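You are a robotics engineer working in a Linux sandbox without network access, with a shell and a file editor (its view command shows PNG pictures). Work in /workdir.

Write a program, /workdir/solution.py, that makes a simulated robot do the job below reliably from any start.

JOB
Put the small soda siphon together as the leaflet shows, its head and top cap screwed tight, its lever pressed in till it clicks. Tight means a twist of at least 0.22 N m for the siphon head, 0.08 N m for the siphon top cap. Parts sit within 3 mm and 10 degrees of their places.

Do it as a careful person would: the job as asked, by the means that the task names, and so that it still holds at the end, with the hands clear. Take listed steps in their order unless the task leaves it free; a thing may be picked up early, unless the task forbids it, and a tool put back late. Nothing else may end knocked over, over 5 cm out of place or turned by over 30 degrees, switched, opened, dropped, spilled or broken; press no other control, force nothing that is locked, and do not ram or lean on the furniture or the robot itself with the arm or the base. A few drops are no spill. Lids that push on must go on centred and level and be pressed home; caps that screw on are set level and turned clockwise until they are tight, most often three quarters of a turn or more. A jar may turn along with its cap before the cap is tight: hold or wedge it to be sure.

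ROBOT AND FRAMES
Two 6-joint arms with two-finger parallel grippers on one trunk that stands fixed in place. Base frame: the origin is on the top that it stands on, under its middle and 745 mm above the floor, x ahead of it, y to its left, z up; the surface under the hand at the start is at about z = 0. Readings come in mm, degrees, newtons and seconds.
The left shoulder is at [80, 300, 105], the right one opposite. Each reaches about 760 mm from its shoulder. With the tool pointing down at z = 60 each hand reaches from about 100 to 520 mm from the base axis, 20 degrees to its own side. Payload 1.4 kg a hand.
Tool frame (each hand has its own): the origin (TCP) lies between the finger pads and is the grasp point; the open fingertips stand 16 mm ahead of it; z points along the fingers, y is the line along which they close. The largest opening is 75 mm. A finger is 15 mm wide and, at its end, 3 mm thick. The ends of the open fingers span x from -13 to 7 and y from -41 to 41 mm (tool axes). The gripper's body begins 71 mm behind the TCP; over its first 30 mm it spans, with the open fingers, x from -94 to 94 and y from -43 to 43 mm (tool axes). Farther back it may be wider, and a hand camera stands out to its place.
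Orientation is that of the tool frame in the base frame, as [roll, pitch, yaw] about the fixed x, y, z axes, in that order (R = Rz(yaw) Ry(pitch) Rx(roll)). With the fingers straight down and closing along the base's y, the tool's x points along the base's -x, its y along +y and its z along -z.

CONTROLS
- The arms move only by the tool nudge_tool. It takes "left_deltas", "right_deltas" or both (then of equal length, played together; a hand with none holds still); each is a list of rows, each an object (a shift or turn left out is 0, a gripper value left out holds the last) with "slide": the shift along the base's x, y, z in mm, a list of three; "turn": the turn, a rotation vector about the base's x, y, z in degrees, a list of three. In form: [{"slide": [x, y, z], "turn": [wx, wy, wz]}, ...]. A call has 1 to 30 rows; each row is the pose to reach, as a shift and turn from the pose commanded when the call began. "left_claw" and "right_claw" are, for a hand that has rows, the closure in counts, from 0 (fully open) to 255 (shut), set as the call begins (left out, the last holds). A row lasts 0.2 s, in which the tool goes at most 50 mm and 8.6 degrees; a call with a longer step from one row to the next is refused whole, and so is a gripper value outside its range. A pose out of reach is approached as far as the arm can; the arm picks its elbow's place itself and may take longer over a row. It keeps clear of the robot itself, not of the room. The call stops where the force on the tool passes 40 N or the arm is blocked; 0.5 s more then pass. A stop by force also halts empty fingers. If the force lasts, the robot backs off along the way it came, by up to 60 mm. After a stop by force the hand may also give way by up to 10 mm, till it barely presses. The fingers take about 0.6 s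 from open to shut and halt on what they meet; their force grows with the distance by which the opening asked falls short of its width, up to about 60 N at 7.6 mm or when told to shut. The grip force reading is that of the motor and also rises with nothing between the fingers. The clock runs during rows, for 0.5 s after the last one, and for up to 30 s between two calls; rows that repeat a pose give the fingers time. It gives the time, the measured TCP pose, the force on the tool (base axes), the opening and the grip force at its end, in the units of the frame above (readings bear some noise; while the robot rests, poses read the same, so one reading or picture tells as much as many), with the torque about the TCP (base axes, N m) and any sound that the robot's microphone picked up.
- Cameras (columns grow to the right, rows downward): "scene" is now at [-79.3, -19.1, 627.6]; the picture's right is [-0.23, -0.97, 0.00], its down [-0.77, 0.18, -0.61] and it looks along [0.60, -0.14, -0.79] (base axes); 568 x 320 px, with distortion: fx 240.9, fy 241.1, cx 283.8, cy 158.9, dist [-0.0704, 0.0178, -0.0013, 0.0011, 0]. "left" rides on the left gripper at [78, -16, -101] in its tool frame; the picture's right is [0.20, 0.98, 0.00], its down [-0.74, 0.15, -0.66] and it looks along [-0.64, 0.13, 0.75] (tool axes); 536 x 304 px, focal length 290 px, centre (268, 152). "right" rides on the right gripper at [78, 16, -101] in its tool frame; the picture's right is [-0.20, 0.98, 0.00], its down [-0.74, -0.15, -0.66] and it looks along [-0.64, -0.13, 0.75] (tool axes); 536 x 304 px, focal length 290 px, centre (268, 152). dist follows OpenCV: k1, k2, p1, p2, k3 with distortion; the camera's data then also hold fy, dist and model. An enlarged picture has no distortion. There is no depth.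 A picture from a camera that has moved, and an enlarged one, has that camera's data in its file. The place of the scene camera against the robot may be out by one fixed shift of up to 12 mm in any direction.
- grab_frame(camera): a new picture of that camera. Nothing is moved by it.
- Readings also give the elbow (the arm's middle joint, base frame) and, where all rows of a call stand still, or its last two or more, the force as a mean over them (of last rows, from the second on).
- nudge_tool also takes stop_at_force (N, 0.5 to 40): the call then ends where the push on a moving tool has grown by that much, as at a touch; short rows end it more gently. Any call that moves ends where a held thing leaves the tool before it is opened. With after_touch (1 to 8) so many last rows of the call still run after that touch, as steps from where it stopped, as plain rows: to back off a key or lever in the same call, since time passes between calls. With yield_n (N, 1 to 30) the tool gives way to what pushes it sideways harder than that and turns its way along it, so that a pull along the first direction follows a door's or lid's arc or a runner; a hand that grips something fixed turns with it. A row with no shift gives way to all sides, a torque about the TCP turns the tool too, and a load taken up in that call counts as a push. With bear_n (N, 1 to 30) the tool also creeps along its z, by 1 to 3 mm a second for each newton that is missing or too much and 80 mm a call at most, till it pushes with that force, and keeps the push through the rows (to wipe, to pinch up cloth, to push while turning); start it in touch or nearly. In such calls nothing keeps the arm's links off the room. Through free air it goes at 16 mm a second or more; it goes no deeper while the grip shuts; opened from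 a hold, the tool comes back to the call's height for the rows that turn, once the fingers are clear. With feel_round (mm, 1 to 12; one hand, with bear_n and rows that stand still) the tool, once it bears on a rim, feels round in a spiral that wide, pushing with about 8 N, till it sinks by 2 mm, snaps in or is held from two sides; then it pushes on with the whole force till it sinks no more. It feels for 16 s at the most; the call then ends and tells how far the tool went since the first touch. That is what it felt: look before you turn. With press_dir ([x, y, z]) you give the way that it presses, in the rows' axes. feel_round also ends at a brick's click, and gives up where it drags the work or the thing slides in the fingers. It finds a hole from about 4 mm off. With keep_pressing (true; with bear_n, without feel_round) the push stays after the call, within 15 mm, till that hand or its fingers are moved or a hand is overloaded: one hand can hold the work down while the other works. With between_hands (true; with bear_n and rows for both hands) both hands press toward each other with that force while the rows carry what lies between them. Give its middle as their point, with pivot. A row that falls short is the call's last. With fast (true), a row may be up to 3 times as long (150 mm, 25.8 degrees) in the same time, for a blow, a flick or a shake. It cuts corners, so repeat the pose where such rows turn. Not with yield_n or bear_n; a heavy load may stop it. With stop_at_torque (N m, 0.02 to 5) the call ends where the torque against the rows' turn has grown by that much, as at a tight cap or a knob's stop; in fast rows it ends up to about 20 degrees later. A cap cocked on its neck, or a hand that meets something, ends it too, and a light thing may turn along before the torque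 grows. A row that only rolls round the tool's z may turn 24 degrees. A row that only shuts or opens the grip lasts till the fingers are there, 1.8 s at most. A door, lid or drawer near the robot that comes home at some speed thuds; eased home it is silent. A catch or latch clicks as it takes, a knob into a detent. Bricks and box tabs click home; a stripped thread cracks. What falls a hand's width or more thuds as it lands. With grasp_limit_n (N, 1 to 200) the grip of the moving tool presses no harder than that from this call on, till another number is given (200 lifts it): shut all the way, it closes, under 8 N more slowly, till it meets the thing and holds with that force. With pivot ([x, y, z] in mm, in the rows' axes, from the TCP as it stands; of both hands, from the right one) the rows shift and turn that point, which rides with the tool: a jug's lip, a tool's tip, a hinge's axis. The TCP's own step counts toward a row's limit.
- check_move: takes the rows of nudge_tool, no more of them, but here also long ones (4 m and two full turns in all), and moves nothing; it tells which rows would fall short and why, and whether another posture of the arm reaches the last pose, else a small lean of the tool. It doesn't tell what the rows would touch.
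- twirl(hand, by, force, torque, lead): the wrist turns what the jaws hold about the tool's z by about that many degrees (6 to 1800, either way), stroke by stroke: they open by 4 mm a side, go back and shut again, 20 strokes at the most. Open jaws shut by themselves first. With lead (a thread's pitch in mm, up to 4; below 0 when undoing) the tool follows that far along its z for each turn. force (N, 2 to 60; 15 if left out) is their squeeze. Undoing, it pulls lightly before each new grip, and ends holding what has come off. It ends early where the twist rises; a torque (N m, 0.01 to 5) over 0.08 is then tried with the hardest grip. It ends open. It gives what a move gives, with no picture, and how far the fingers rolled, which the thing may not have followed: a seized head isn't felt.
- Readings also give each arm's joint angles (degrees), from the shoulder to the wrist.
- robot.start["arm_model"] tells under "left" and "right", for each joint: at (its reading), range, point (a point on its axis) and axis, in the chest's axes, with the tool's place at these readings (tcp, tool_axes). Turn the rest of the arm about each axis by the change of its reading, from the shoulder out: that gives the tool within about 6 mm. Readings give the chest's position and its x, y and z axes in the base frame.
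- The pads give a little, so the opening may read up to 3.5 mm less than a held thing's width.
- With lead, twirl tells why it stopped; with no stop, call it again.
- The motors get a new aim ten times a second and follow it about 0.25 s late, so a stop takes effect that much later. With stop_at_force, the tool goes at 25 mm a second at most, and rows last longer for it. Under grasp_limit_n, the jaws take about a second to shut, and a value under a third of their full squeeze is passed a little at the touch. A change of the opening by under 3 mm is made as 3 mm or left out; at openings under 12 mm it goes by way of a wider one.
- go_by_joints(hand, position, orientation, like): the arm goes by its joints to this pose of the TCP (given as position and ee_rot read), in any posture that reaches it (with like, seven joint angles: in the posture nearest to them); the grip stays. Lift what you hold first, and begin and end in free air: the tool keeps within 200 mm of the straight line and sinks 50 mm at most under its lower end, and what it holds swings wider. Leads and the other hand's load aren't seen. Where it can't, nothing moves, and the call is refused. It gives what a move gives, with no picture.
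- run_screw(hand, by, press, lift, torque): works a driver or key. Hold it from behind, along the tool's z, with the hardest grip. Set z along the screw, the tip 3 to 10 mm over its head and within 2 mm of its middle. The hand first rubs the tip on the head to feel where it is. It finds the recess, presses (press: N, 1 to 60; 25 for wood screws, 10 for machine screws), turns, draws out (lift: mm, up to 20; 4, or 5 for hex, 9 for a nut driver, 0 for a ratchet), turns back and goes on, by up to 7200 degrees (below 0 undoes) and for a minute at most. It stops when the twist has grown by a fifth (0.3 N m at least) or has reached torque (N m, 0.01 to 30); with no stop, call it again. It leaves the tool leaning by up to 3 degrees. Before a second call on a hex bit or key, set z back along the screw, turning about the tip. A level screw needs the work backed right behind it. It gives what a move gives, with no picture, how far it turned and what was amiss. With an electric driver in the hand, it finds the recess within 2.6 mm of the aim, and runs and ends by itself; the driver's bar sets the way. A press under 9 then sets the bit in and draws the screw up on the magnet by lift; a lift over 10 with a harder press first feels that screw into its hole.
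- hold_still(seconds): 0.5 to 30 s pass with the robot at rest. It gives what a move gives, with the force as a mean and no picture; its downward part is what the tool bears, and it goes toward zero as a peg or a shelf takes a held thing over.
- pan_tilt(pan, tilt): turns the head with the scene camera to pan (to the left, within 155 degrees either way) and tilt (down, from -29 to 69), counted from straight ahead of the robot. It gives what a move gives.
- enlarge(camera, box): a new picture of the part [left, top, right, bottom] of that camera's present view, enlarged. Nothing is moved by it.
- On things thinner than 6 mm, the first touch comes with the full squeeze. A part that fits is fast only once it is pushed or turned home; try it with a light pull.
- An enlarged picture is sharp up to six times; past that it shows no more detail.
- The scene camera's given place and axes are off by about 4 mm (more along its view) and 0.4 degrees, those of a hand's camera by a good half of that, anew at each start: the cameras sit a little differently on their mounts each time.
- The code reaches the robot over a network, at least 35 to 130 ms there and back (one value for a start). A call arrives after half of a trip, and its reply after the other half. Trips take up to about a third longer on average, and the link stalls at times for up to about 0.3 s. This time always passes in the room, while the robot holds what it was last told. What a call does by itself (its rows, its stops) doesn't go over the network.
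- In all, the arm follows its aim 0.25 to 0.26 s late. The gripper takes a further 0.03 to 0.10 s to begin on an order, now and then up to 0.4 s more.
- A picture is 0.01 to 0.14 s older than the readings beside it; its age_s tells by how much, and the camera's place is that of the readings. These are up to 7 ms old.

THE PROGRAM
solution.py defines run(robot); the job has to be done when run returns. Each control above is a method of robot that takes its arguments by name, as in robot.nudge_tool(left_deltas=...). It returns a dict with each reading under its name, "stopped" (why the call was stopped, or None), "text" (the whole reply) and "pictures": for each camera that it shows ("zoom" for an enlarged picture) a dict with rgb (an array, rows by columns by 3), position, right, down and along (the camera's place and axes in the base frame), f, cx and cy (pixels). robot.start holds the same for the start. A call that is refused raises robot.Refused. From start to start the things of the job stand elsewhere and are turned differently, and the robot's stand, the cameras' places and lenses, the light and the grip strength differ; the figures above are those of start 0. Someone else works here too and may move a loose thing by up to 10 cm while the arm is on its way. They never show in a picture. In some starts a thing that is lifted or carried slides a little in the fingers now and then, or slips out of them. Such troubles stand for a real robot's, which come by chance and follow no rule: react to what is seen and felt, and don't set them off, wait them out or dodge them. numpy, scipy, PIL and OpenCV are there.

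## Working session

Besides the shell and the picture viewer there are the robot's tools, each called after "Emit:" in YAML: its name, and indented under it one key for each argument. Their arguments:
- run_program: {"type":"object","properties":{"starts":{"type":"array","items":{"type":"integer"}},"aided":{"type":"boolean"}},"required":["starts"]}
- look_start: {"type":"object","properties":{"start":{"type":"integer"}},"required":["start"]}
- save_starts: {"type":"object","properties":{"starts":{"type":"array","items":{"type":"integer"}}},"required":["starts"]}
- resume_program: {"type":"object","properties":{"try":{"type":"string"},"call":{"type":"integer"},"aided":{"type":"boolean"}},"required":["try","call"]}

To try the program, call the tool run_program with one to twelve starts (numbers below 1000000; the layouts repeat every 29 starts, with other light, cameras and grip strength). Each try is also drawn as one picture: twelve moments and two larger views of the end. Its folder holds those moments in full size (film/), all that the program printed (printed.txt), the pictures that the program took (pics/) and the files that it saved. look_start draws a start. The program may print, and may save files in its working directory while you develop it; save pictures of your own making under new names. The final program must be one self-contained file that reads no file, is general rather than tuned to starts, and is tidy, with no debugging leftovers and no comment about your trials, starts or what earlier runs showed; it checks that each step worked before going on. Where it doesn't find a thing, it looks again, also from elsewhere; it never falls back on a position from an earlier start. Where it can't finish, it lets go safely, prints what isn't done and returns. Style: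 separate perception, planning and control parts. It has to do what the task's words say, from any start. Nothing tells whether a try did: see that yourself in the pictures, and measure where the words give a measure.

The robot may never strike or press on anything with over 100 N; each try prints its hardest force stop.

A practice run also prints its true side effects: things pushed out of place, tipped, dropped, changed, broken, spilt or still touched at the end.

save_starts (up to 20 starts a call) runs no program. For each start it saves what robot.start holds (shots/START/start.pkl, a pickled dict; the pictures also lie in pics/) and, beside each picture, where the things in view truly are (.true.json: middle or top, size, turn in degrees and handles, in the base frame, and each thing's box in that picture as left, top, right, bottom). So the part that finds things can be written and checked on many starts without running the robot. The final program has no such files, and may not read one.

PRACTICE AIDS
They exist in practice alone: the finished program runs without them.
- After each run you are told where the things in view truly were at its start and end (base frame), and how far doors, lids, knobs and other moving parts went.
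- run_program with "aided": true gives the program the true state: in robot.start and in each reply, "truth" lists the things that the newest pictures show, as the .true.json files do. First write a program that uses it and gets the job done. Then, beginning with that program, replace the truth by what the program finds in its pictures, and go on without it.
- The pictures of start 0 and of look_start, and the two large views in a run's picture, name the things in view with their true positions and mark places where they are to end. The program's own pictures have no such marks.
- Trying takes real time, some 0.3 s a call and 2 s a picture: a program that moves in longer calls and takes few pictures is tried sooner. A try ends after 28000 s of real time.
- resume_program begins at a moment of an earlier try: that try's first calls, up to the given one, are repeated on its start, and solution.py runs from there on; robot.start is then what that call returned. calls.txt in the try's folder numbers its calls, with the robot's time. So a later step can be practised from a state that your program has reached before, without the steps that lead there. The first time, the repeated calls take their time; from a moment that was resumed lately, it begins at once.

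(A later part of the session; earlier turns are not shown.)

```bash
cd /workdir; cat src/e_calib.py src/f_scene.py src/f_sight.py
```

```text
# =====================================================================================
# Perception: where the hands truly are, learnt from things that stand on the table
# =====================================================================================

class ArmModel:
    """The errors of an arm's readings: six joint offsets, then a shift and a turn each of its base and of its tool."""

    MEAN = np.array([-0.15, 0.9, -0.2, 0, 0, 0, 0, 0, -3, -0.1, -0.8, -0.1, -0.9, 0.2, -2.5, 0, 0.4, 0])
    SPREAD = np.array([0.4, 0.5, 0.4, 2.5, 2.5, 2.5, 12, 12, 12, 0.4, 0.3, 0.3, 0.7, 0.7, 0.7, 0.25, 0.25, 0.25])

    def __init__(self, side):
        self.side = side
        self.set(self.MEAN.copy())

    def set(self, values):
        self.values, self.offsets = values, values[:6]
        self.base = shifted(turned(np.eye(4), rot(values[9:12]), ARM_BASE[self.side]), values[6:9])
        self.tool = pose(values[12:15], rot(values[15:18]))

    def true_pose(self, joints):
        return self.base @ forward(self.side, joints + self.offsets) @ self.tool

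    def joints_for(self, T):
        """The joint readings at which the hand truly has this pose, or None."""
        joints = inverse(self.side, inv(self.base) @ T @ inv(self.tool))
        return None if joints is None else joints - self.offsets

    def predict(self, joints, point, axis):
        """Where a point and a direction of the tool's frame truly are, and how these depend on the errors."""
        shoulder, elbow, pitch, wrist, tool = (self.base @ F for F in joint_frames(self.side, joints + self.offsets))
        T = tool @ self.tool
        foot = ARM_BASE[self.side] + self.values[6:9]
        point, axis = apply(T, point), T[:3, :3] @ axis
        hinges = [(self.base[:3, 2], foot)] + [(F[:3, 1], F[:3, 3]) for F in (shoulder, elbow, pitch)]
        hinges += [(wrist[:3, 0], wrist[:3, 3]), (wrist[:3, 2], wrist[:3, 3])]
        hinges += [(a, foot) for a in np.eye(3)] + [(a, T[:3, 3]) for a in T[:3, :3].T]
        axes, centres = (np.array(c) for c in zip(*hinges))
        turns = np.c_[np.radians(np.cross(axes, point - centres)), np.cross(axes, axis)[:, :2]]
        shifts = np.c_[np.vstack([np.eye(3), tool[:3, :3].T]), np.zeros((6, 2))]
        return np.r_[point, np.degrees(axis[:2])], np.vstack([turns[:6], shifts[:3], turns[6:9], shifts[3:], turns[9:]]).T


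class Calibration:
    """Both arms' errors, fitted to all sightings of landmarks: upright things of known height that have not moved."""

    FLOOR = np.diag(np.array([0.35, 0.35, 0.3, 0.2, 0.2]) ** 2)
    TILT = np.array([[1, 0, 0, 0, 0, 0], [0, 1, 0, 0, 0, 0], [0, 0, 1, 0, 0, 0], [0, 0, 0, 0, 1, 0], [0, 0, 0, -1, 0, 0]], float)
    COLUMNS = {'left': slice(0, 18), 'right': slice(18, 36)}

    def __init__(self):
        self.models = {side: ArmModel(side) for side in SIDES}
        self.landmarks, self.sightings = [], []
        self.covariance = None
        for side in SIDES:
            usual = pose((400, ARM_BASE[side][1], 110), hand_rotation(0, 0))
            mark = self.new_landmark(usual[:2, 3] + (-1.2, 0), 2.0)
            self.sightings.append((side, inverse(side, usual), np.zeros(3), -EZ, usual[2, 3] - 4, mark, np.diag([0.3, 0.3, 0.3, 0, 0])))
        self.solve(3)

    def new_landmark(self, place, spread=25.0):
        self.landmarks.append({'place': np.array(place[:2], float), 'first': np.array(place[:2], float), 'spread': spread})
        return len(self.landmarks) - 1

    def _linearise(self, side, joints, point, axis, height, mark):
        seen, slopes = self.models[side].predict(joints, point, axis)
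        J = np.zeros((5, 36 + 2 * len(self.landmarks)))
        J[:, self.COLUMNS[side]] = slopes
        J[:2, 36 + 2 * mark:38 + 2 * mark] = -np.eye(2)
        return seen - np.r_[self.landmarks[mark]['place'], height, 0, 0], J

    def solve(self, rounds=2):
        spread = np.r_[ArmModel.SPREAD, ArmModel.SPREAD, np.repeat([m['spread'] for m in self.landmarks], 2)]
        for _ in range(rounds):
            away = [self.models[side].values - ArmModel.MEAN for side in SIDES] + [m['place'] - m['first'] for m in self.landmarks]
            H, g = np.diag(spread ** -2), -np.concatenate(away) / spread ** 2
            for n, (*sighting, weight) in enumerate(self.sightings):
                miss, J = self._linearise(*sighting)
                if n < len(self.sightings) - 1 or _ > 0:
                    weight = weight / (1 + miss @ weight @ miss / 16)
                H += J.T @ weight @ J
                g -= J.T @ weight @ miss
            self.covariance = np.linalg.inv(H)
            step = self.covariance @ g
            for side in SIDES:
                self.models[side].set(self.models[side].values + step[self.COLUMNS[side]])
            for mark, move in zip(self.landmarks, step[36:].reshape(-1, 2)):
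                mark['place'] += move

    def add(self, side, joints, fit, middle, mark):
        """Learn from a fit of a standing thing. Gives its landmark: the old one, a new one if it moved, None if it is not standing."""
        back = inv(self.models[side].true_pose(joints))
        place = apply(fit.T, middle)
        sighting = side, joints, apply(back, place), back[:3, :3] @ fit.axis, middle[2]
        noise = self.TILT @ fit.covariance @ self.TILT.T * 4 + self.FLOOR
        for fresh in ([] if mark is None else [False]) + [True]:
            if fresh:
                mark = self.new_landmark(place)
                self.solve(1)
            miss, J = self._linearise(*sighting, mark)
            if miss @ np.linalg.solve(J @ self.covariance @ J.T + noise, miss) < 45:
                self.sightings.append((*sighting, mark, np.linalg.inv(noise)))
                self.solve()
                return mark
        return None

    def doubt(self, side, joints):
        """The standard errors of the TCP's place (mm) and of its lean (degrees)."""
        slopes = self.models[side].predict(joints, np.zeros(3), self.models[side].true_pose(joints)[2, :3])[1]
        columns = self.COLUMNS[side]
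        variance = np.diag(slopes @ self.covariance[columns, columns] @ slopes.T)
        return math.sqrt(variance[:3].sum()), math.sqrt(variance[3:].sum())


# =====================================================================================
# Perception: what is known of the table and the things on it
# =====================================================================================

def disc(radius):
    return cv2.getStructuringElement(cv2.MORPH_ELLIPSE, (2 * radius + 1, 2 * radius + 1))


class Ground:
    """A map of the table. What is neither bare top nor beyond an open edge counts as clutter of some height."""

    CELL, CORNER, SIZE = 5.0, np.array([-300.0, -900.0]), (290, 370)
    CLUTTER_HEIGHT = 300.0

    def __init__(self):
        cells = np.stack(np.meshgrid(*map(np.arange, self.SIZE), indexing='ij'), -1)
        self.points = np.dstack([self.CORNER + self.CELL * cells, np.zeros(self.SIZE)])
        self.ahead = (np.abs(self.points[..., 0] - 270) < 130) & (np.abs(self.points[..., 1]) < 200)
        self.bare = np.zeros(self.SIZE, bool)
        self.top, self.inset, self.room, self.walls = None, None, None, []

    def lookup(self, grid, points):
        cells = np.moveaxis((np.asarray(points)[..., :2] - self.CORNER) / self.CELL, -1, 0)
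        return ndimage.map_coordinates(grid, cells.reshape(2, -1), order=1, mode='nearest').reshape(cells.shape[1:])

    def distance(self, p):
        return np.maximum(self.lookup(self.room, p), p[..., 2] - self.CLUTTER_HEIGHT)

    def _signed(self, mask):
        return self.CELL * (ndimage.distance_transform_edt(mask) - ndimage.distance_transform_edt(~mask))

    def learn(self, view):
        """Add the bare top that a wide view shows, and find the table's edges."""
        seen = view.holds(view.project(self.points))
        warmth = view.sample(view.tints(0.8), self.points)[..., 0]
        warm = seen & (warmth > np.median(warmth[seen & self.ahead]) - 0.12)
        labels, _ = ndimage.label(cv2.morphologyEx(warm.astype(np.uint8), cv2.MORPH_OPEN, disc(3)))
        self.bare |= labels == 1 + np.argmax(np.bincount(labels[self.ahead], minlength=2)[1:])
        closed = cv2.morphologyEx(self.bare.astype(np.uint8), cv2.MORPH_CLOSE, disc(10))
        self.top = self.bare | (cv2.erode(closed, disc(5)) > 0)
        self.inset = self._signed(self.top)
        free = self.top | (self.points[..., 0] < 40)
        for base in ARM_BASE.values():
            free |= np.linalg.norm(self.points[..., :2] - base[:2], axis=2) < 120
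        self.walls = []
        for plane, shade in self._edges(np.where(seen, view.sample(view.tone(0.8), self.points)[..., 0], np.nan)):
            if shade < -0.22:
                self.walls.append(plane)
            else:
                free |= self.points @ plane[:3] + plane[3] < 25
        self.room = self._signed(free)

    def _edges(self, brightness):
        """The table's long straight edges as planes that face inward, each with the shade beyond it, which shows a wall."""
        hull = cv2.approxPolyDP(cv2.convexHull(np.argwhere(self.bare).astype(np.int32)), 2.5, True)[:, 0]
        corners = np.c_[self.CORNER + self.CELL * hull, np.zeros(len(hull))]
        for a, b in zip(corners, np.roll(corners, 1, 0)):
            inward = unit(cross(EZ, b - a))
            inward *= np.sign(inward @ (corners.mean(0) - a))
            points = a + _spaced(norm(b - a), 10)[:, None] * (b - a)
            points = points[self.lookup(self.bare.astype(float), points + 20 * inward) > 0.5]
            shade = self.lookup(brightness, points - 15 * inward) - self.lookup(brightness, points - 70 * inward)
            if np.isfinite(shade).sum() >= 28:
                yield np.append(inward, -inward @ a), np.nanmedian(shade)


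class Thing:
    """A thing as last seen: its pose T on the table, or in_hand in the tool's frame, and how far off that may be."""

    def __init__(self, body):
        self.body, self.name, self.shape, self.part = body, body.name, body.shape, PARTS.get(body.name)
        self.T = self.in_hand = self.landmark = self.scene_ray = None
        self.doubt = 0.0
        self.tumbled = False

    @property
    def standing(self):
        return self.T[2, 2] > 0.98

    @property
    def centre(self):
        return apply(self.T, self.body.centre)

    def place(self, T, doubt):
        self.T, self.doubt, self.scene_ray = T, doubt, None

    def lose(self):
        self.T = self.landmark = self.scene_ray = None
        self.shape = self.body.shape


def settled(body, T):
    """T laid on the table in the nearest of the body's resting poses."""
    if body.round:
        rest = min(body.rests, key=lambda rest: abs(rest[2, 2] - T[2, 2]))
        up = rest[2, :3] if abs(rest[2, 2]) > 0.99 else rot_z(heading(T[2, :3]) - heading(rest[2, :3])) @ rest[2, :3]
    else:
        rest = max(body.rests, key=lambda rest: rest[2, :3] @ T[2, :3])
        up = rest[2, :3]
    centre = apply(T, body.centre)
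    return shifted(turned(T, align(T[:3, :3] @ up, EZ), centre), EZ * (apply(rest, body.centre) - centre)[2])


class World:
    """The table, the things, and the parts that have been fitted, each with its pose on the bottle."""

    def __init__(self):
        self.ground = Ground()
        self.things = {name: Thing(body) for name, body in BODIES.items()}
        self.bottle = self.things['bottle']
        self.fitted = {}

    def loose(self):
        return [thing for thing in self.things.values() if thing.T is not None and thing.name not in self.fitted]

    def members(self):
        return {'bottle': np.eye(4), **self.fitted}

    def siphon_shape(self):
        shown = {name: T for name, T in self.members().items() if 'head' not in self.fitted or name not in ('seal', 'tube')}
        top = max(T[2, 3] + BODIES[name].balls[:, 2].max() for name, T in shown.items() if name != 'plunger')
        return Group([(SHAPES[name], T) for name, T in shown.items()], (0, 0, top - 3))

    def own_balls(self, thing):
        """The balls that cover a thing, in its own frame. The bottle has those of its parts, too."""
        if thing is self.bottle:
            return np.vstack([moved_balls(T, BODIES[name].balls) for name, T in self.members().items()])
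        return thing.body.balls

    def balls_of(self, thing):
        return moved_balls(thing.T, self.own_balls(thing))


# =====================================================================================
# Perception: taking pictures and measuring in them
# =====================================================================================

def corners_of(balls):
    """Points that span some balls."""
    return (balls[:, None, :3] + balls[:, None, 3:] * np.vstack([np.eye(3), -np.eye(3)])).reshape(-1, 3)


class Eyes:
    """The three cameras. A hand's camera is placed by the calibration and by the look of its own fingers."""

    def __init__(self, link, hands, calibration, world):
        self.link, self.hands, self.calibration, self.world = link, hands, calibration, world
        self.whole = {name: View(picture) for name, picture in link.readings['pictures'].items()}
        self.given = {side: inv(link.poses[side]) @ self.whole[side].frame for side in SIDES}
        self.mounts = dict(self.given)
        self.scene_shift, self.scene_marks = np.zeros(3), []

    def measure_mount(self, hand):
        """Find a camera's place on its hand from the open fingers. Tells whether they were seen well."""
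        view = View(self.link.call('grab_frame', camera=hand.side)['pictures'][hand.side])
        self.given[hand.side] = view.frame = inv(self.link.poses[hand.side]) @ view.frame
        shape = finger_shape(hand.opening, edges=True).around(view.eye)
        fits = [refine([view], shape, pose(start), np.eye(4), stiffness(2.5, 0.2, 0.2), (12, 8, 5, 3, 2, 1.5))
                for start in [(0, 0, 0), (3, 0, 3), (-3, 0, -3), (3, 0, -3), (-3, 0, 3)]]
        best = max(fits, key=lambda fit: fit.score)
        trace('mount', view, [(shape, best.T)], best)
        if best.score > 0.7:
            self.mounts[hand.side] = inv(best.T) @ view.frame
        return best.score > 0.7

    def camera(self, name):
        """A camera as it stands now, for working out what it would show."""
        if name in SIDES:
            self.whole[name].frame = self.hands[name].pose @ self.mounts[name]
        return self.whole[name]

    def picture(self, name, points=None, margin=0.0):
        """A new view, enlarged to show the points with a margin of so many millimetres."""
        box = None
        if points is not None:
            camera = self.camera(name)
            pixels = camera.project(points)
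            scale = camera.scale(np.mean(points, 0))
            half = (pixels.max(0) - pixels.min(0)) / 2 + margin * scale
            half = camera.size / 2 * np.clip(np.max(2 * half / camera.size), max(scale, 1.0) / 6, 1)
            middle = np.clip((pixels.max(0) + pixels.min(0)) / 2, half, camera.size - half)
            if half[0] < 0.45 * camera.size[0]:
                box = [round(float(v), 1) for v in np.clip(np.r_[middle - half, middle + half], 0, np.tile(camera.size, 2))]
        reply = self.link.call('enlarge', camera=name, box=box) if box else self.link.call('grab_frame', camera=name)
        view = View(reply['pictures']['zoom' if box else name])
        if name in SIDES:
            self.link.poses[name] = view.frame @ inv(self.given[name])
            view.frame = self.hands[name].pose @ self.mounts[name]
        else:
            view.frame = shifted(view.frame, self.scene_shift)
            self.whole[name] = self.whole[name] if box else view
        view.covers = [(finger_shape(hand.opening), hand.pose) for hand in sorted(self.hands.values(), key=lambda hand: hand.side != name)
                       if hand.side == name or points is not None and norm(hand.pose[:3, 3] - np.mean(points, 0)) < 130]
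        return view

    def note(self, thing, T, camera, view):
        """Take down where a search has found a thing."""
        if camera == 'scene':
            thing.place(T, self.scene_doubt)
            thing.scene_ray = view.eye - self.scene_shift, unit(apply(T, thing.shape.middle) - view.eye)
        else:
            shift, lean = self.calibration.doubt(camera, self.hands[camera].joints)
            thing.place(T, min(25.0, 4 + 2 * shift + math.radians(2 * lean) * norm(T[:3, 3] - view.eye)))
        thing.landmark = None

    @property
    def scene_doubt(self):
        return (18.0, 11.0, 8.0, 6.0)[min(len(self.scene_marks), 3)]

    def _follow_landmarks(self):
        """Bring the landmarks' things, the scene camera's place and the things that only it has seen up to date."""
        H, g = np.eye(3) / 9.0 ** 2, np.zeros(3)
        for (eye, ray), mark, height in self.scene_marks:
            weight = (np.eye(3) - np.outer(ray, ray)) / 3.0 ** 2
            H, g = H + weight, g + weight @ (np.append(self.calibration.landmarks[mark]['place'], height) - eye)
        self.scene_shift = np.linalg.solve(H, g)
        for thing in self.world.loose():
            middle = apply(thing.T, thing.shape.middle)
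            if thing.landmark is not None:
                thing.T = shifted(thing.T, np.append(self.calibration.landmarks[thing.landmark]['place'] - middle[:2], 0))
            elif thing.scene_ray is not None:
                eye, ray = thing.scene_ray[0] + self.scene_shift, thing.scene_ray[1]
                thing.T, thing.doubt = shifted(thing.T, eye + ray * (middle[2] - eye[2]) / ray[2] - middle), self.scene_doubt

    def sight(self, hand, thing, reach=None):
        """Find a thing on the table near where it was, with a hand's camera. Tells whether it was there."""
        slack = 2.5 * self.calibration.doubt(hand.side, hand.joints)[0]
        reach = thing.doubt + 4 + slack if reach is None else reach
        shape = self.world.siphon_shape() if thing is self.world.bottle else thing.shape
        balls = self.world.balls_of(thing)
        view = self.picture(hand.side, corners_of(balls[balls[:, 2] > balls[:, 2].max() - 70]), reach)
        if hand.load:
            view.covers.append((hand.load.shape, hand.pose @ hand.load.in_hand))
        steady = thing.standing and thing.name not in ('tube', 'spring')
        unsure = thing.doubt > 5 and not (thing.body.round and thing.standing)
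        middle = apply(thing.T, shape.middle)
        guesses = [turned(thing.T, rot_z(turn), middle) for turn in ((0, -8, 8, -16, 16) if unsure else (0,))]
        if thing.name == 'spring':
            guesses = [guesses[0] @ pose(rotation=rot_z(turn)) for turn in range(0, 360, 30)]
        K = stiffness(reach, 4, 20, rise=reach if steady else 0.1 + slack / 8)
        fit = locate([view], shape, guesses, reach, K, tries=8 if thing.name == 'spring' else 4)
        trace('sight ' + thing.name, view, [(shape, fit.T)], fit)
        if fit.score < (0.33 if thing.name in ('tube', 'spring') else 0.42):
            return False
        before, ray, mark = hand.pose, thing.scene_ray, None
        if steady:
            fit.covariance[:3, :3] += np.outer(middle - view.eye, middle - view.eye) * 0.006 ** 2
            mark = self.calibration.add(hand.side, hand.joints, fit, shape.middle, thing.landmark)
        T = hand.pose @ inv(before) @ fit.T
        thing.place(T if mark is None and thing is not self.world.bottle else settled(thing.body, T), 1.0)
        if mark is not None and ray is not None and norm(apply(thing.T, shape.middle) - middle) < 30:
            self.scene_marks.append((ray, mark, thing.shape.middle[2]))
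        thing.landmark = mark
        self._follow_landmarks()
        return True

    def inspect(self, hand, reach=5.0):
        """Measure how a hand holds its load. Tells whether the load was seen."""
        thing, guess, across = hand.load, hand.pose @ hand.load.in_hand, hand.pose[:3, 1]
        balls = moved_balls(guess, thing.body.balls)
        view = self.picture(hand.side, corners_of(balls[np.linalg.norm(balls[:, :3] - hand.pose[:3, 3], axis=1) < 75]), reach + 2)
        guesses = [turned(hand.pose @ thing.in_hand, rot(across * turn), hand.pose[:3, 3]) for turn in (0, -6, 6)]
        fit = locate([view], thing.shape, guesses, reach, stiffness(reach, 1.5, 5, across, rise=0.8))
        trace('inspect ' + thing.name, view, [(thing.shape, fit.T)], fit)
        seen = fit.score > (0.33 if thing.name in ('tube', 'spring') else 0.4)
        if seen:
            print('   in hand change', rotvec(inv(hand.pose) @ fit.T @ inv(thing.in_hand)), apply(inv(hand.pose) @ fit.T, thing.part.grip) - apply(thing.in_hand, thing.part.grip))
            thing.in_hand = inv(hand.pose) @ fit.T
        return seen

    def over_siphon(self, name, shape, guess, mouth, reach):
        """A view of a part over the siphon, its camera shifted so that it shows the siphon where that is reckoned to be; or None."""
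        siphon, T = self.world.siphon_shape().around(mouth * EZ), self.world.bottle.T
        wide = self.scene_doubt + 3 if name == 'scene' else 5.0
        top = guess[:3, 3] + EZ * max(16, mouth + 12 - guess[2, 3])
        view = self.picture(name, np.array([apply(T, (0, 0, mouth - 16)), top]), max(wide, reach))
        fit = locate([view], siphon, [T], wide, stiffness(wide, 1, 3), [(shape, guess)])
        trace(f'siphon {name}', view, [(siphon, fit.T)], fit)
        if fit.score < 0.42:
            return None
        move = apply(T, siphon.middle) - apply(fit.T, siphon.middle)
        view.frame = shifted(view.frame, move)
        if name in SIDES:
            view.covers[0] = view.covers[0][0], shifted(view.covers[0][1], move)
        view.covers.append((siphon, T))
        return view

    def compare(self, thing, cameras, guess, reach, free_axis=EZ):
        """A part's pose over the siphon, from pictures that show both. None unless all the cameras agree on it."""
        views = [self.over_siphon(name, thing.shape, guess, thing.part.entry, reach) for name in cameras]
        if None in views:
            return None
        spot = EZ * max(0.0, thing.part.entry - 12 - guess[2, 3])
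        shape, place = thing.shape.around(spot), apply(guess, spot)
        H, g = np.diag([reach ** -2, reach ** -2, 1.5 ** -2]), np.zeros(3)
        for view in views:
            sight = unit(place - view.eye)
            fit = locate([view], shape, [guess], reach, stiffness(reach, 2, 2, sight, rise=1.5))
            weight = (np.eye(3) - np.outer(sight, sight)) / 0.3 ** 2
            H, g = H + weight, g + weight @ (apply(fit.T, spot) - place)
        fit = refine(views, shape, shifted(guess, np.linalg.solve(H, g)), K=stiffness(1.5, 1.0, 3.0, free_axis), reaches=(5, 3, 2, 1.5))
        for view in views:
            trace('compare', view, [(shape, fit.T)], fit)
        print('   compare', apply(fit.T, spot) - place, rotvec(fit.T[:3, :3] @ guess[:3, :3].T), [round(judge([view], shape, fit.T)[0], 2) for view in views])
        return fit.T if min(judge([view], shape, fit.T)[0] for view in views) > 0.3 else None
```

```bash
cd /workdir; cat src/f_survey.py src/g_collide.py src/h_plan.py
```

```text
# =====================================================================================
# Perception: searching the table for things
# =====================================================================================

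BASE_PLATES = [(x, side * y, 0, 16) for side in (-1, 1) for x in (28, 60, 92) for y in range(210, 400, 22)]
ROBOT_BALLS = np.array(BASE_PLATES + [(0, 0, z, 52) for z in (0, 40)] + [(-z / 8, 0, z, 32) for z in range(60, 420, 30)]
                       + [(*base[:2], z, 52) for base in ARM_BASE.values() for z in (20, 60, 100)], float)


def likeness(tints, tint):
    """Which tints, taken against the table's, are of a thing's kind."""
    along, across = (tints @ axis / (tint @ tint) for axis in (tint, np.array([-tint[1], tint[0]])))
    return (along > 0.5) & (along < 2.2) & (np.abs(across) < 0.14 * along + 0.04 / norm(tint))


class Survey:
    """Finds things by their colour, and makes sure of them by their shape."""

    def __init__(self, eyes):
        self.eyes, self.world, self.ground = eyes, eyes.world, eyes.world.ground

    def against_table(self, view):
        """A view's tints, less those of the bare table round about."""
        tints, points = view.tints(0.6 if view.dist is not None else 1.0), self.ground.points[self.ground.bare]
        points = points[view.holds(view.project(points)) & ((points - view.eye) @ view.frame[:3, 2] > 50)]
        if len(points) < 20:
            return tints * 0
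        tints = tints - np.median(view.sample(tints, points[::1 + len(points) // 5000]), 0)
        bare = (np.linalg.norm(tints, axis=2) < 0.11).astype(np.float32)
        weight = cv2.blur(bare, (61, 61)) + 0.02
        return tints - cv2.blur(tints * bare[..., None], (61, 61)) / weight[..., None]

    def in_the_way(self, thing):
        """The balls of the robot and of the other things."""
        others = [self.world.balls_of(other) for other in self.world.loose() if other is not thing]
        return np.vstack([ROBOT_BALLS] + [hand.arm_balls() for hand in self.eyes.hands.values()] + others)

    def spots(self, view, thing):
        """The pixels at the middles of the patches that could be a thing, the likeliest first."""
        body, tints = thing.body, self.against_table(view)
        mask = likeness(tints, body.tint)
        if norm(body.tint) < 0.3:
            mask &= ~view.shadow(self.in_the_way(thing), 5.0)
            mask &= ~ndimage.binary_dilation(np.linalg.norm(tints, axis=2) > 0.5, iterations=2)
        else:
            mask &= ~view.shadow(np.vstack([np.zeros((0, 4))] + [self.world.balls_of(other) for other in self.world.loose()
                                                                 if other is not thing and other.body.tint @ body.tint > 0]), 2.0)
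        count, _, stats, middles = cv2.connectedComponentsWithStats(cv2.morphologyEx(mask.astype(np.uint8), cv2.MORPH_CLOSE, disc(1)))
        found = []
        for pixels, middle in zip(stats[1:, cv2.CC_STAT_AREA], middles[1:]):
            point = view.on_level(middle, min(body.centre[2], body.area / 100))
            share = pixels / view.scale(point) ** 2 / body.area
            if pixels >= 3 and 0.2 < share < 3.5 and self.ground.lookup(self.ground.inset, point) > 4:
                found.append((abs(math.log(share)), middle))
        return [middle for _, middle in sorted(found, key=lambda spot: spot[0])[:4]]

    def examine(self, camera, thing, guesses, reach):
        """Fit a thing near any of some guessed poses, in an enlarged view. Its merit is that of its edges and of its colour."""
        body = thing.body
        shape = self.world.siphon_shape().around(body.centre) if thing is self.world.bottle else body.shape.around(body.centre)
        balls = self.world.own_balls(thing)
        view = self.eyes.picture(camera, np.vstack([corners_of(moved_balls(T, balls)) for T in guesses]), reach)
        screen = Balls(self.in_the_way(thing))
        view.covers = [(screen, np.eye(4))]
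        fit = locate([view], shape, guesses, reach, stiffness(reach, 1.5, 15, rise=1.0), tries=min(8, 2 * len(guesses)))
        inner = apply(fit.T, body.balls[:, :3])
        inner = inner[~screen.hides(inner, view.eye)]
        coloured = likeness(view.sample(self.against_table(view), inner), body.tint).mean() if len(inner) else 0.0
        trace(f'examine {thing.name} c{coloured:.2f}', view, [(shape, fit.T)], fit)
        return fit.score * min(1.0, 0.3 + coloured) * min(1.0, fit.count / 20), fit.T

    @staticmethod
    def guesses(view, body, pixel, rests):
        found = []
        for rest in rests:
            centre = view.on_level(pixel, apply(rest, body.centre)[2])
            for yaw in (0,) if body.round and abs(rest[2, 2]) > 0.99 else range(0, 360, 15):
                T = pose(rotation=rot_z(yaw)) @ rest
                found.append(shifted(T, centre - apply(T, body.centre)))
        return found

    def search(self, camera, view, thing):
        """Look for a thing in a view. Tells whether it was found."""
        body, stand, trials = thing.body, self.world.things['stand'], []
        if thing.name == 'tube':
            trials = [[stand.T @ body.rests[0]]] if stand.T is not None and not thing.tumbled else []
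            rests = body.rests[1:]
        else:
            rests = body.rests if thing.tumbled else body.rests[:4 if thing.name == 'head' else 1]
        trials += [self.guesses(view, body, pixel, rests) for pixel in self.spots(view, thing)]
        best, needed = (0.0, None), 0.25 if thing.name in ('tube', 'spring') else 0.4
        for guesses in trials:
            best = max(best, self.examine(camera, thing, guesses, 8 + body.radius / 5), key=lambda result: result[0])
            if best[0] > needed + 0.2:
                break
        if best[0] > needed:
            self.eyes.note(thing, settled(body, best[1]), camera, view)
        return best[0] > needed

    def find(self, camera, things, closely=False):
        """Search a camera's whole view for some things, and if asked its enlarged parts, too. Gives those still missing."""
        view = self.eyes.picture(camera)
        if camera == 'scene':
            self.ground.learn(view)
        things = [thing for thing in things if not self.search(camera, view, thing)]
        for x, y in itertools.product((130, 430), (0, 330, -330)) if closely else ():
            if things:
                view = self.eyes.picture(camera, [(x + 170 * a, y + 180 * b, 0) for a in (-1, 1) for b in (-1, 1)])
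                things = [thing for thing in things if not self.search(camera, view, thing)]
        return things

    def vanished(self):
        """The things whose places the scene camera shows to be bare now."""
        view = self.eyes.picture('scene')
        tints, gone = self.against_table(view), []
        for thing in self.world.loose():
            points = apply(thing.T, thing.body.balls[:, :3])
            clear = view.holds(view.project(points)) & ~Balls(self.in_the_way(thing) + (0, 0, 0, 8)).hides(points, view.eye)
            if thing.name != 'tube' and clear.mean() > 0.6:
                near = ndimage.binary_dilation(likeness(tints * 1.4, thing.body.tint) | likeness(tints, thing.body.tint), iterations=2)
                if view.sample(near.astype(np.float32), points[clear]).mean() < 0.4:
                    gone.append(thing)
        return gone


# =====================================================================================
# Planning: the arms as balls, the things round them as distance functions
# =====================================================================================

LINK_BALLS = [
    [(0, 0, 60, 40), (0, 0, 110, 34), (0, 0, 160, 34), (0, 0, 210, 42), (0, 0, 264, 50)],
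    [(-55, 0, 10, 48), (-60, 0, 60, 40), (-60, 0, 110, 32), (-60, 0, 155, 30), (-60, 0, 200, 32), (-60, 0, 245, 42)],
    [(-10, 0, 35, 30), (-55, 0, 40, 28), (-62, 0, 74, 40)],
    [(0, 0, 0, 33), (0, 0, 35, 31), (0, 0, 60, 30)],
]
FIRST_WRIST_BALL = len(LINK_BALLS[0]) + len(LINK_BALLS[1])
FIRST_HAND_BALL = sum(len(b) for b in LINK_BALLS)


def hand_balls(side, opening):
    """The gripper with its camera, in the tool's frame."""
    balls = [(x, y, -82, 20) for x in (-76, -44, -12) for y in (-26, 0, 26)]
    beside = -1 if side == 'left' else 1
    balls += [(x, beside * (x + 44) / 7.5, -112, r) for x, r in ((5, 14), (30, 13), (55, 13), (84, 20))]
    for s in (-1, 1):
        finger = [(x, 15, -55, 14) for x in (-79, -55, -30, -6)]
        finger += [(-47, 9, -38, 10), (-26, 9, -36, 11), (-3, 9, -36, 10), (-30, 5, -21, 7), (-15, 5, -20, 7), (0, 5, -20, 7)]
        finger += [(-17, 3, -6, 5), (-7, 3, -6, 5), (2, 3, -6, 5), (-10, 2, 4, 4), (3, 2, 4, 4), (-4, 1.5, 13, 2.5), (4.5, 1.5, 13, 2.5)]
        balls += [(x, s * (opening / 2 + y), z, r) for x, y, z, r in finger]
    return np.array(balls, float)


def moved_balls(T, balls):
    return np.c_[apply(T, balls[:, :3]), balls[:, 3]]


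def _turns(angles, axis):
    c, s = np.cos(np.radians(angles)), np.sin(np.radians(angles))
    i, j = (axis + 1) % 3, (axis + 2) % 3
    R = np.zeros((len(angles), 3, 3))
    R[:, axis, axis], R[:, i, i], R[:, j, j], R[:, i, j], R[:, j, i] = 1, c, c, -s, s
    return R


def arm_balls(model, joints, hand):
    """Centres (postures x balls x 3) and radii of an arm's balls, with those of its hand and load."""
    side, q = model.side, np.atleast_2d(joints) + model.offsets
    swing = _turns(q[:, 0], 2)
    R = [swing @ _turns(q[:, 1:k].sum(1), 1) for k in (2, 3, 4)]
    R.append(R[2] @ _turns(q[:, 4], 0) @ _turns(q[:, 5], 2))
    p = [ARM_BASE[side] + SHOULDER_OUT * swing[:, :, 0]]
    for turn, step in zip(R, ((0, 0, UPPER_ARM), (-60, 0, 245), (0, 0, WRIST_LINK), WRIST_TO_TCP)):
        p.append(p[-1] + turn @ np.array(step, float))
    groups = [np.array(b, float) for b in LINK_BALLS] + [moved_balls(model.tool, hand)]
    centres = [at[:, None] + b[:, :3] @ turn.transpose(0, 2, 1) for at, turn, b in zip(p, R + R[-1:], groups)]
    return apply(model.base, np.concatenate(centres, 1)), np.concatenate([b[:, 3] for b in groups])


class Column:
    """An upright cylinder."""

    def __init__(self, at, radius, top, foot=-50.0):
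        self.at, self.radius, self.top, self.foot = np.array(at[:2], float), radius, top, foot

    def distance(self, p):
        out = np.hypot(p[..., 0] - self.at[0], p[..., 1] - self.at[1]) - self.radius
        up = np.maximum(p[..., 2] - self.top, self.foot - p[..., 2])
        return np.where((out > 0) & (up > 0), np.hypot(out, up), np.maximum(out, up))


class Planes:
    """A convex solid, given by its faces' outward normals and offsets."""

    def __init__(self, planes, T=None):
        self.planes = np.array(planes, float).reshape(-1, 4) @ (np.eye(4) if T is None else inv(T))

    def distance(self, p):
        return (p @ self.planes[:, :3].T + self.planes[:, 3]).max(-1)


class Balls:
    def __init__(self, balls):
        balls = np.array(balls, float)
        self.centres, self.radii = balls[:, :3], balls[:, 3]

    def distance(self, p):
        flat = p.reshape(-1, 3)
        square = (flat * flat).sum(1)[:, None] - 2 * flat @ self.centres.T + (self.centres ** 2).sum(1)
        return (np.sqrt(np.maximum(square, 0)) - self.radii).min(1).reshape(p.shape[:-1])

    def hides(self, points, eye):
        lengths = np.linalg.norm(points - eye, axis=1)[:, None]
        along = (points - eye) / lengths @ (self.centres - eye).T
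        beside = ((self.centres - eye) ** 2).sum(1) - along ** 2
        return np.any((beside < self.radii ** 2) & (along > self.radii) & (along < lengths - self.radii), 1)


TRUNK = [Column((0, 0), 48, 60), Balls([(-z / 8, 0, z, 32) for z in range(60, 660, 30)])]
BASE_COLUMN = {side: Column(ARM_BASE[side], 50, 140) for side in SIDES}


def self_clearance(side, centres, radii):
    """How far an arm's wrist and hand stay from its own base and upper arm."""
    ends, sizes = centres[:, FIRST_WRIST_BALL + 1:], radii[FIRST_WRIST_BALL + 1:]
    upper = len(LINK_BALLS[0])
    between = np.linalg.norm(ends[:, :, None] - centres[:, None, :upper], axis=3) - radii[:upper]
    return (np.minimum(between.min(2), BASE_COLUMN[side].distance(ends)) - sizes).min(1)


class Space:
    """What one arm, with the balls of its hand and load, has to keep clear of. Obstacles come as (obstacle, margin)."""

    def __init__(self, model, hand, obstacles):
        self.model, self.hand, self.obstacles = model, hand, obstacles

    def gaps(self, joints):
        """For each posture and obstacle: the free distance beyond the margin. The arm itself is the last obstacle."""
        centres, radii = arm_balls(self.model, joints, self.hand)
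        found = [(obstacle.distance(centres) - radii).min(1) - margin for obstacle, margin in self.obstacles]
        return np.stack(found + [self_clearance(self.model.side, centres, radii) - 8], 1)

    def clearance(self, joints):
        return self.gaps(joints).min(1)


JOINT_SWEEP = np.array([8.0, 8.0, 7.0, 4.5, 3.5, 2.5])


def between_joints(a, b, step=14.0):
    n = max(1, math.ceil(norm((b - a) * JOINT_SWEEP) / step))
    return a + (b - a) * np.linspace(0, 1, n + 1)[:, None]


def plan_path(space, start, goal, margin, effort=500):
    """Corners of a path in the joints that keeps the margin, or near its ends as much as these do; None if there is none."""
    ends = np.array([start, goal])
    slack = np.minimum(space.gaps(ends), margin) - 2.0

    def free(a, b):
        q = between_joints(a, b)
        away = np.linalg.norm((q[:, None] - ends) * JOINT_SWEEP, axis=2)
        needed = np.minimum((slack + 0.08 * np.maximum(away - 20, 0)[:, :, None]).min(1), margin)
        return bool(np.all(space.gaps(q) >= needed))

    if free(start, goal):
        return [start, goal]
    rng = np.random.default_rng(int(abs(start.sum() * 100)))
    low, high = JOINT_LOW + 4, JOINT_HIGH - 4
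    low[2] = 30.0
    trees = [([start], [-1]), ([goal], [-1])]

    def grow(tree, target, stride):
        nodes, parents = tree
        i = int(np.argmin(np.linalg.norm((np.array(nodes) - target) * JOINT_SWEEP, axis=1)))
        length = norm((target - nodes[i]) * JOINT_SWEEP)
        new = target if length <= stride else nodes[i] + (target - nodes[i]) * stride / length
        if not free(nodes[i], new):
            return None
        nodes.append(new)
        parents.append(i)
        return new

    def branch(tree):
        nodes, parents = tree
        chain = [len(nodes) - 1]
        while parents[chain[-1]] >= 0:
            chain.append(parents[chain[-1]])
        return [nodes[i] for i in chain]

    for turn in range(effort):
        centre = start + (goal - start) * rng.random() + (0, -15, -10, 0, 0, 0)
        sample = np.clip(centre + rng.normal(size=6) * (15 + 0.12 * turn), low, high)
        new = grow(trees[turn % 2], sample, 260.0)
        if new is not None and grow(trees[1 - turn % 2], new, 1e9) is not None:
            path = branch(trees[0])[::-1] + branch(trees[1])[1:]
            for _ in range(25):
                dense = np.vstack([between_joints(a, b, 60.0)[:-1] for a, b in zip(path, path[1:])] + [goal])
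                owner = np.concatenate([np.full(len(between_joints(a, b, 60.0)) - 1, k) for k, (a, b) in enumerate(zip(path, path[1:]))])
                i, j = np.sort(rng.integers(0, len(owner), 2))
                if owner[i] < owner[j] and free(dense[i], dense[j]):
                    path = path[:owner[i] + 1] + [dense[i], dense[j]] + path[owner[j] + 1:]
            return path
    return None


# =====================================================================================
# Planning: grasps and postures
# =====================================================================================

TABLE = Planes([0, 0, 1, 0])


def grasp_pose(part, spin, lean):
    """The tool's pose in a part's frame."""
    rotation = hand_rotation(spin, lean)
    return pose(part.grip - rotation @ part.depth, rotation)


def backed(T, distance):
    """A tool pose drawn back from what it grips, along its fingers and, near the table, a little upward."""
    return shifted(T, distance * unit((0.4 if T[2, 3] < 120 else 0.0) * EZ - T[:3, 2]))


def open_width(part):
    return min(75.0, part.width + 22.0)


class Planner:
    """Chooses postures that the arms can reach and that keep clear of everything known."""

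    def __init__(self, world, hands):
        self.world, self.hands = world, hands

    def arm_obstacle(self, hand, joints=None):
        centres, radii = arm_balls(hand.model, hand.joints if joints is None else joints, hand.balls())
        return Balls(np.c_[centres.reshape(-1, 3), np.tile(radii, len(centres))])

    def space(self, hand, balls=None, ignore=(), other_arm=True, table=0.0):
        """The obstacles for a hand. Things named in ignore are left out."""
        obstacles = [(TABLE, table), (BASE_COLUMN[other(hand.side)], 5)] + [(solid, 5) for solid in TRUNK] + self.world.fixtures
        obstacles += [(Balls(self.world.balls_of(thing)), thing.doubt / 2) for thing in self.world.loose() if thing.name not in ignore]
        if self.world.stand is not None and 'stand' not in ignore:
            obstacles += [(Column(self.world.stand, 41, 13), 3), (Column(self.world.stand, 24, 51), 3)]
        if other_arm:
            obstacles.append((self.arm_obstacle(self.hands[other(hand.side)]), 10))
        return Space(hand.model, hand.balls() if balls is None else balls, obstacles)

    @staticmethod
    def rate(space, poses, least=4.0):
        """The smallest joint margin and the smallest clearance over some poses; None if one is out of reach."""
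        joints = []
        for T in poses:
            joints.append(space.model.joints_for(T))
            if joint_margin(joints[-1]) < least:
                return None
        return min(map(joint_margin, joints)), float(space.clearance(np.array(joints)).min())

    def matings(self, hand, part, in_hand, site, spins=None):
        """Seated poses of a held part on the bottle at the site, best first, each with its merit."""
        space = self.space(hand, hand_balls(hand.side, part.width + 8), ('bottle', part.name), other_arm=False)
        space.obstacles.append((Column(site, 35, 135), 0))
        found = []
        for spin in np.arange(0, 360, 10) if spins is None else spins:
            seat = pose((site[0], site[1], part.seat), rot_z(spin))
            tool = seat @ inv(in_hand)
            rating = self.rate(space, [shifted(tool, EZ * (part.entry - part.seat + 14)), tool])
            if rating and rating[1] > 4:
                aside = abs(wrap(heading(-tool[:3, 0] + tool[:3, 2]) - heading(tool[:3, 3] - ARM_BASE[hand.side])))
                found.append((min(rating[0], 15) + min(rating[1], 20) / 2 - aside / 30, seat))
        return sorted(found, key=lambda option: -option[0])

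    def grasps(self, thing):
        """Tool poses in the part's frame that suit the way it lies, each with how much it is disliked."""
        part, up = thing.part, thing.T[2, :3]
        if thing.standing:
            spins = (0, 180) if part.name == 'lever' else np.arange(0, 360, 15)
            leans = [(sign * lean, 1.5 * k + (6 if sign < 0 else 0)) for k, lean in enumerate(part.leans) for sign in (1, -1)]
        else:
            spins = (heading(up), heading(up) + 180)
            leans = [(lean, abs(abs(lean) - 65) / 10 + (3 if lean < 0 else 0)) for lean in range(-104, 105, 8)]
        return [(grasp_pose(part, spin, lean), lean, dislike) for spin in spins for lean, dislike in leans]

    def picks(self, thing, site, sides=SIDES):
        """Ways to pick a thing up so that it can be fitted at the site, best first: (merit, hand, tool pose in its frame)."""
        found = []
        for hand in (self.hands[side] for side in sides):
            balls = hand_balls(hand.side, open_width(thing.part))
            space, mating = self.space(hand, balls, (thing.name,), other_arm=False, table=-14), {}
            floor = Space(hand.model, balls, [(TABLE, 0)])
            for grasp, lean, dislike in self.grasps(thing):
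                tool = thing.T @ grasp
                rating = self.rate(space, [tool, backed(tool, 50), shifted(tool, EZ * (60 if thing.name == 'tube' else 25))])
                if not rating or rating[1] < 5 or floor.gaps(hand.model.joints_for(tool))[0, 0] < -1:
                    continue
                if lean not in mating:
                    mating[lean] = self.matings(hand, thing.part, inv(grasp), site)
                if mating[lean]:
                    aside = abs(hand.model.joints_for(tool)[5])
                    found.append((min(rating[0], 15) + min(rating[1], 25) / 2 + mating[lean][0][0] / 2 - dislike - aside / 40, hand, grasp))
        return sorted(found, key=lambda option: -option[0])

    def rests(self, hand, shun=None):
        """A posture out of the way, also of an obstacle to be shunned."""
        space = self.space(hand, other_arm=False)
        if shun is not None:
            space.obstacles.append((shun, 10))
        outward = 1 if hand.side == 'left' else -1
        postures = np.array([(outward * swing, shoulder, elbow, pitch, 0, 0) for swing in (10, -10, 30, 55, 80, -30)
                             for shoulder, elbow, pitch in ((-25, 90, 55), (-30, 75, 50), (-35, 110, 60))], float)
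        return postures[np.argmax(np.minimum(space.clearance(postures), 55) - 0.5 * np.arange(len(postures)))]

    def lookouts(self, hand, point, blind, busy):
        """Postures from which a hand's camera sees a point from across a blind direction and past a busy arm, best first."""
        space = self.space(hand, hand_balls(hand.side, 75), other_arm=False)
        space.obstacles.append((busy, 5))
        found = []
        for yaw in range(-180, 180, 15):
            for lean in (30, 45, 60):
                for distance in (185, 215):
                    rotation = hand_rotation(yaw, lean)
                    sight = hand_rotation(yaw, lean + 24)[:, 2]
                    tool = pose(point - distance * sight - rotation @ (78, 0, -101), rotation)
                    rating = self.rate(space, [tool])
                    if rating and rating[1] > 14:
                        clear = busy.distance(point - np.linspace(25, distance, 12)[:, None] * sight).min()
                        merit = 30 * abs(cross(direction(yaw), direction(blind))[2]) + min(rating[1], 35) / 3 + min(rating[0], 10) / 2
                        found.append((merit + min(clear, 12) - distance / 15 - abs(lean - 45) / 10, space.model.joints_for(tool)))
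        return sorted(found, key=lambda option: -option[0])

    def holds(self, hand, site, busy):
        """Tool poses that hold the bottle by its body, clear of a busy arm and of the spout's sweep, best first."""
        space = self.space(hand, hand_balls(hand.side, 75), ('bottle',), other_arm=False, table=-8)
        space.obstacles += [(busy, 0)]
        found = []
        for yaw in range(-180, 180, 10):
            rotation = hand_rotation(yaw, 90)
            tool = pose((site[0], site[1], 114) - rotation @ (0, 0, 9), rotation)
            rating = self.rate(space, [tool, shifted(tool, -45 * tool[:3, 2] + 6 * EZ)])
            if rating and rating[1] > 5:
                found.append((min(rating[0], 15) + min(space.gaps(space.model.joints_for(tool))[0, -2], 40) / 2, tool))
        return sorted(found, key=lambda option: -option[0])

    def sector(self, hand, tool, centre, space):
        """How far a tool pose can be turned about the upright through a centre, as the longest run (from, to) of turns, clockwise."""
        turns = np.arange(180, -181, -5)
        joints = [space.model.joints_for(turned(tool, rot_z(turn), centre)) for turn in turns]
        free = np.array([joint_margin(q) > 4 and space.clearance(q)[0] > 6 for q in joints])
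        labels, count = ndimage.label(free)
        if not count:
            return 0, 0
        run = turns[labels == 1 + np.argmax(np.bincount(labels)[1:])]
        return run[0], run[-1]
```

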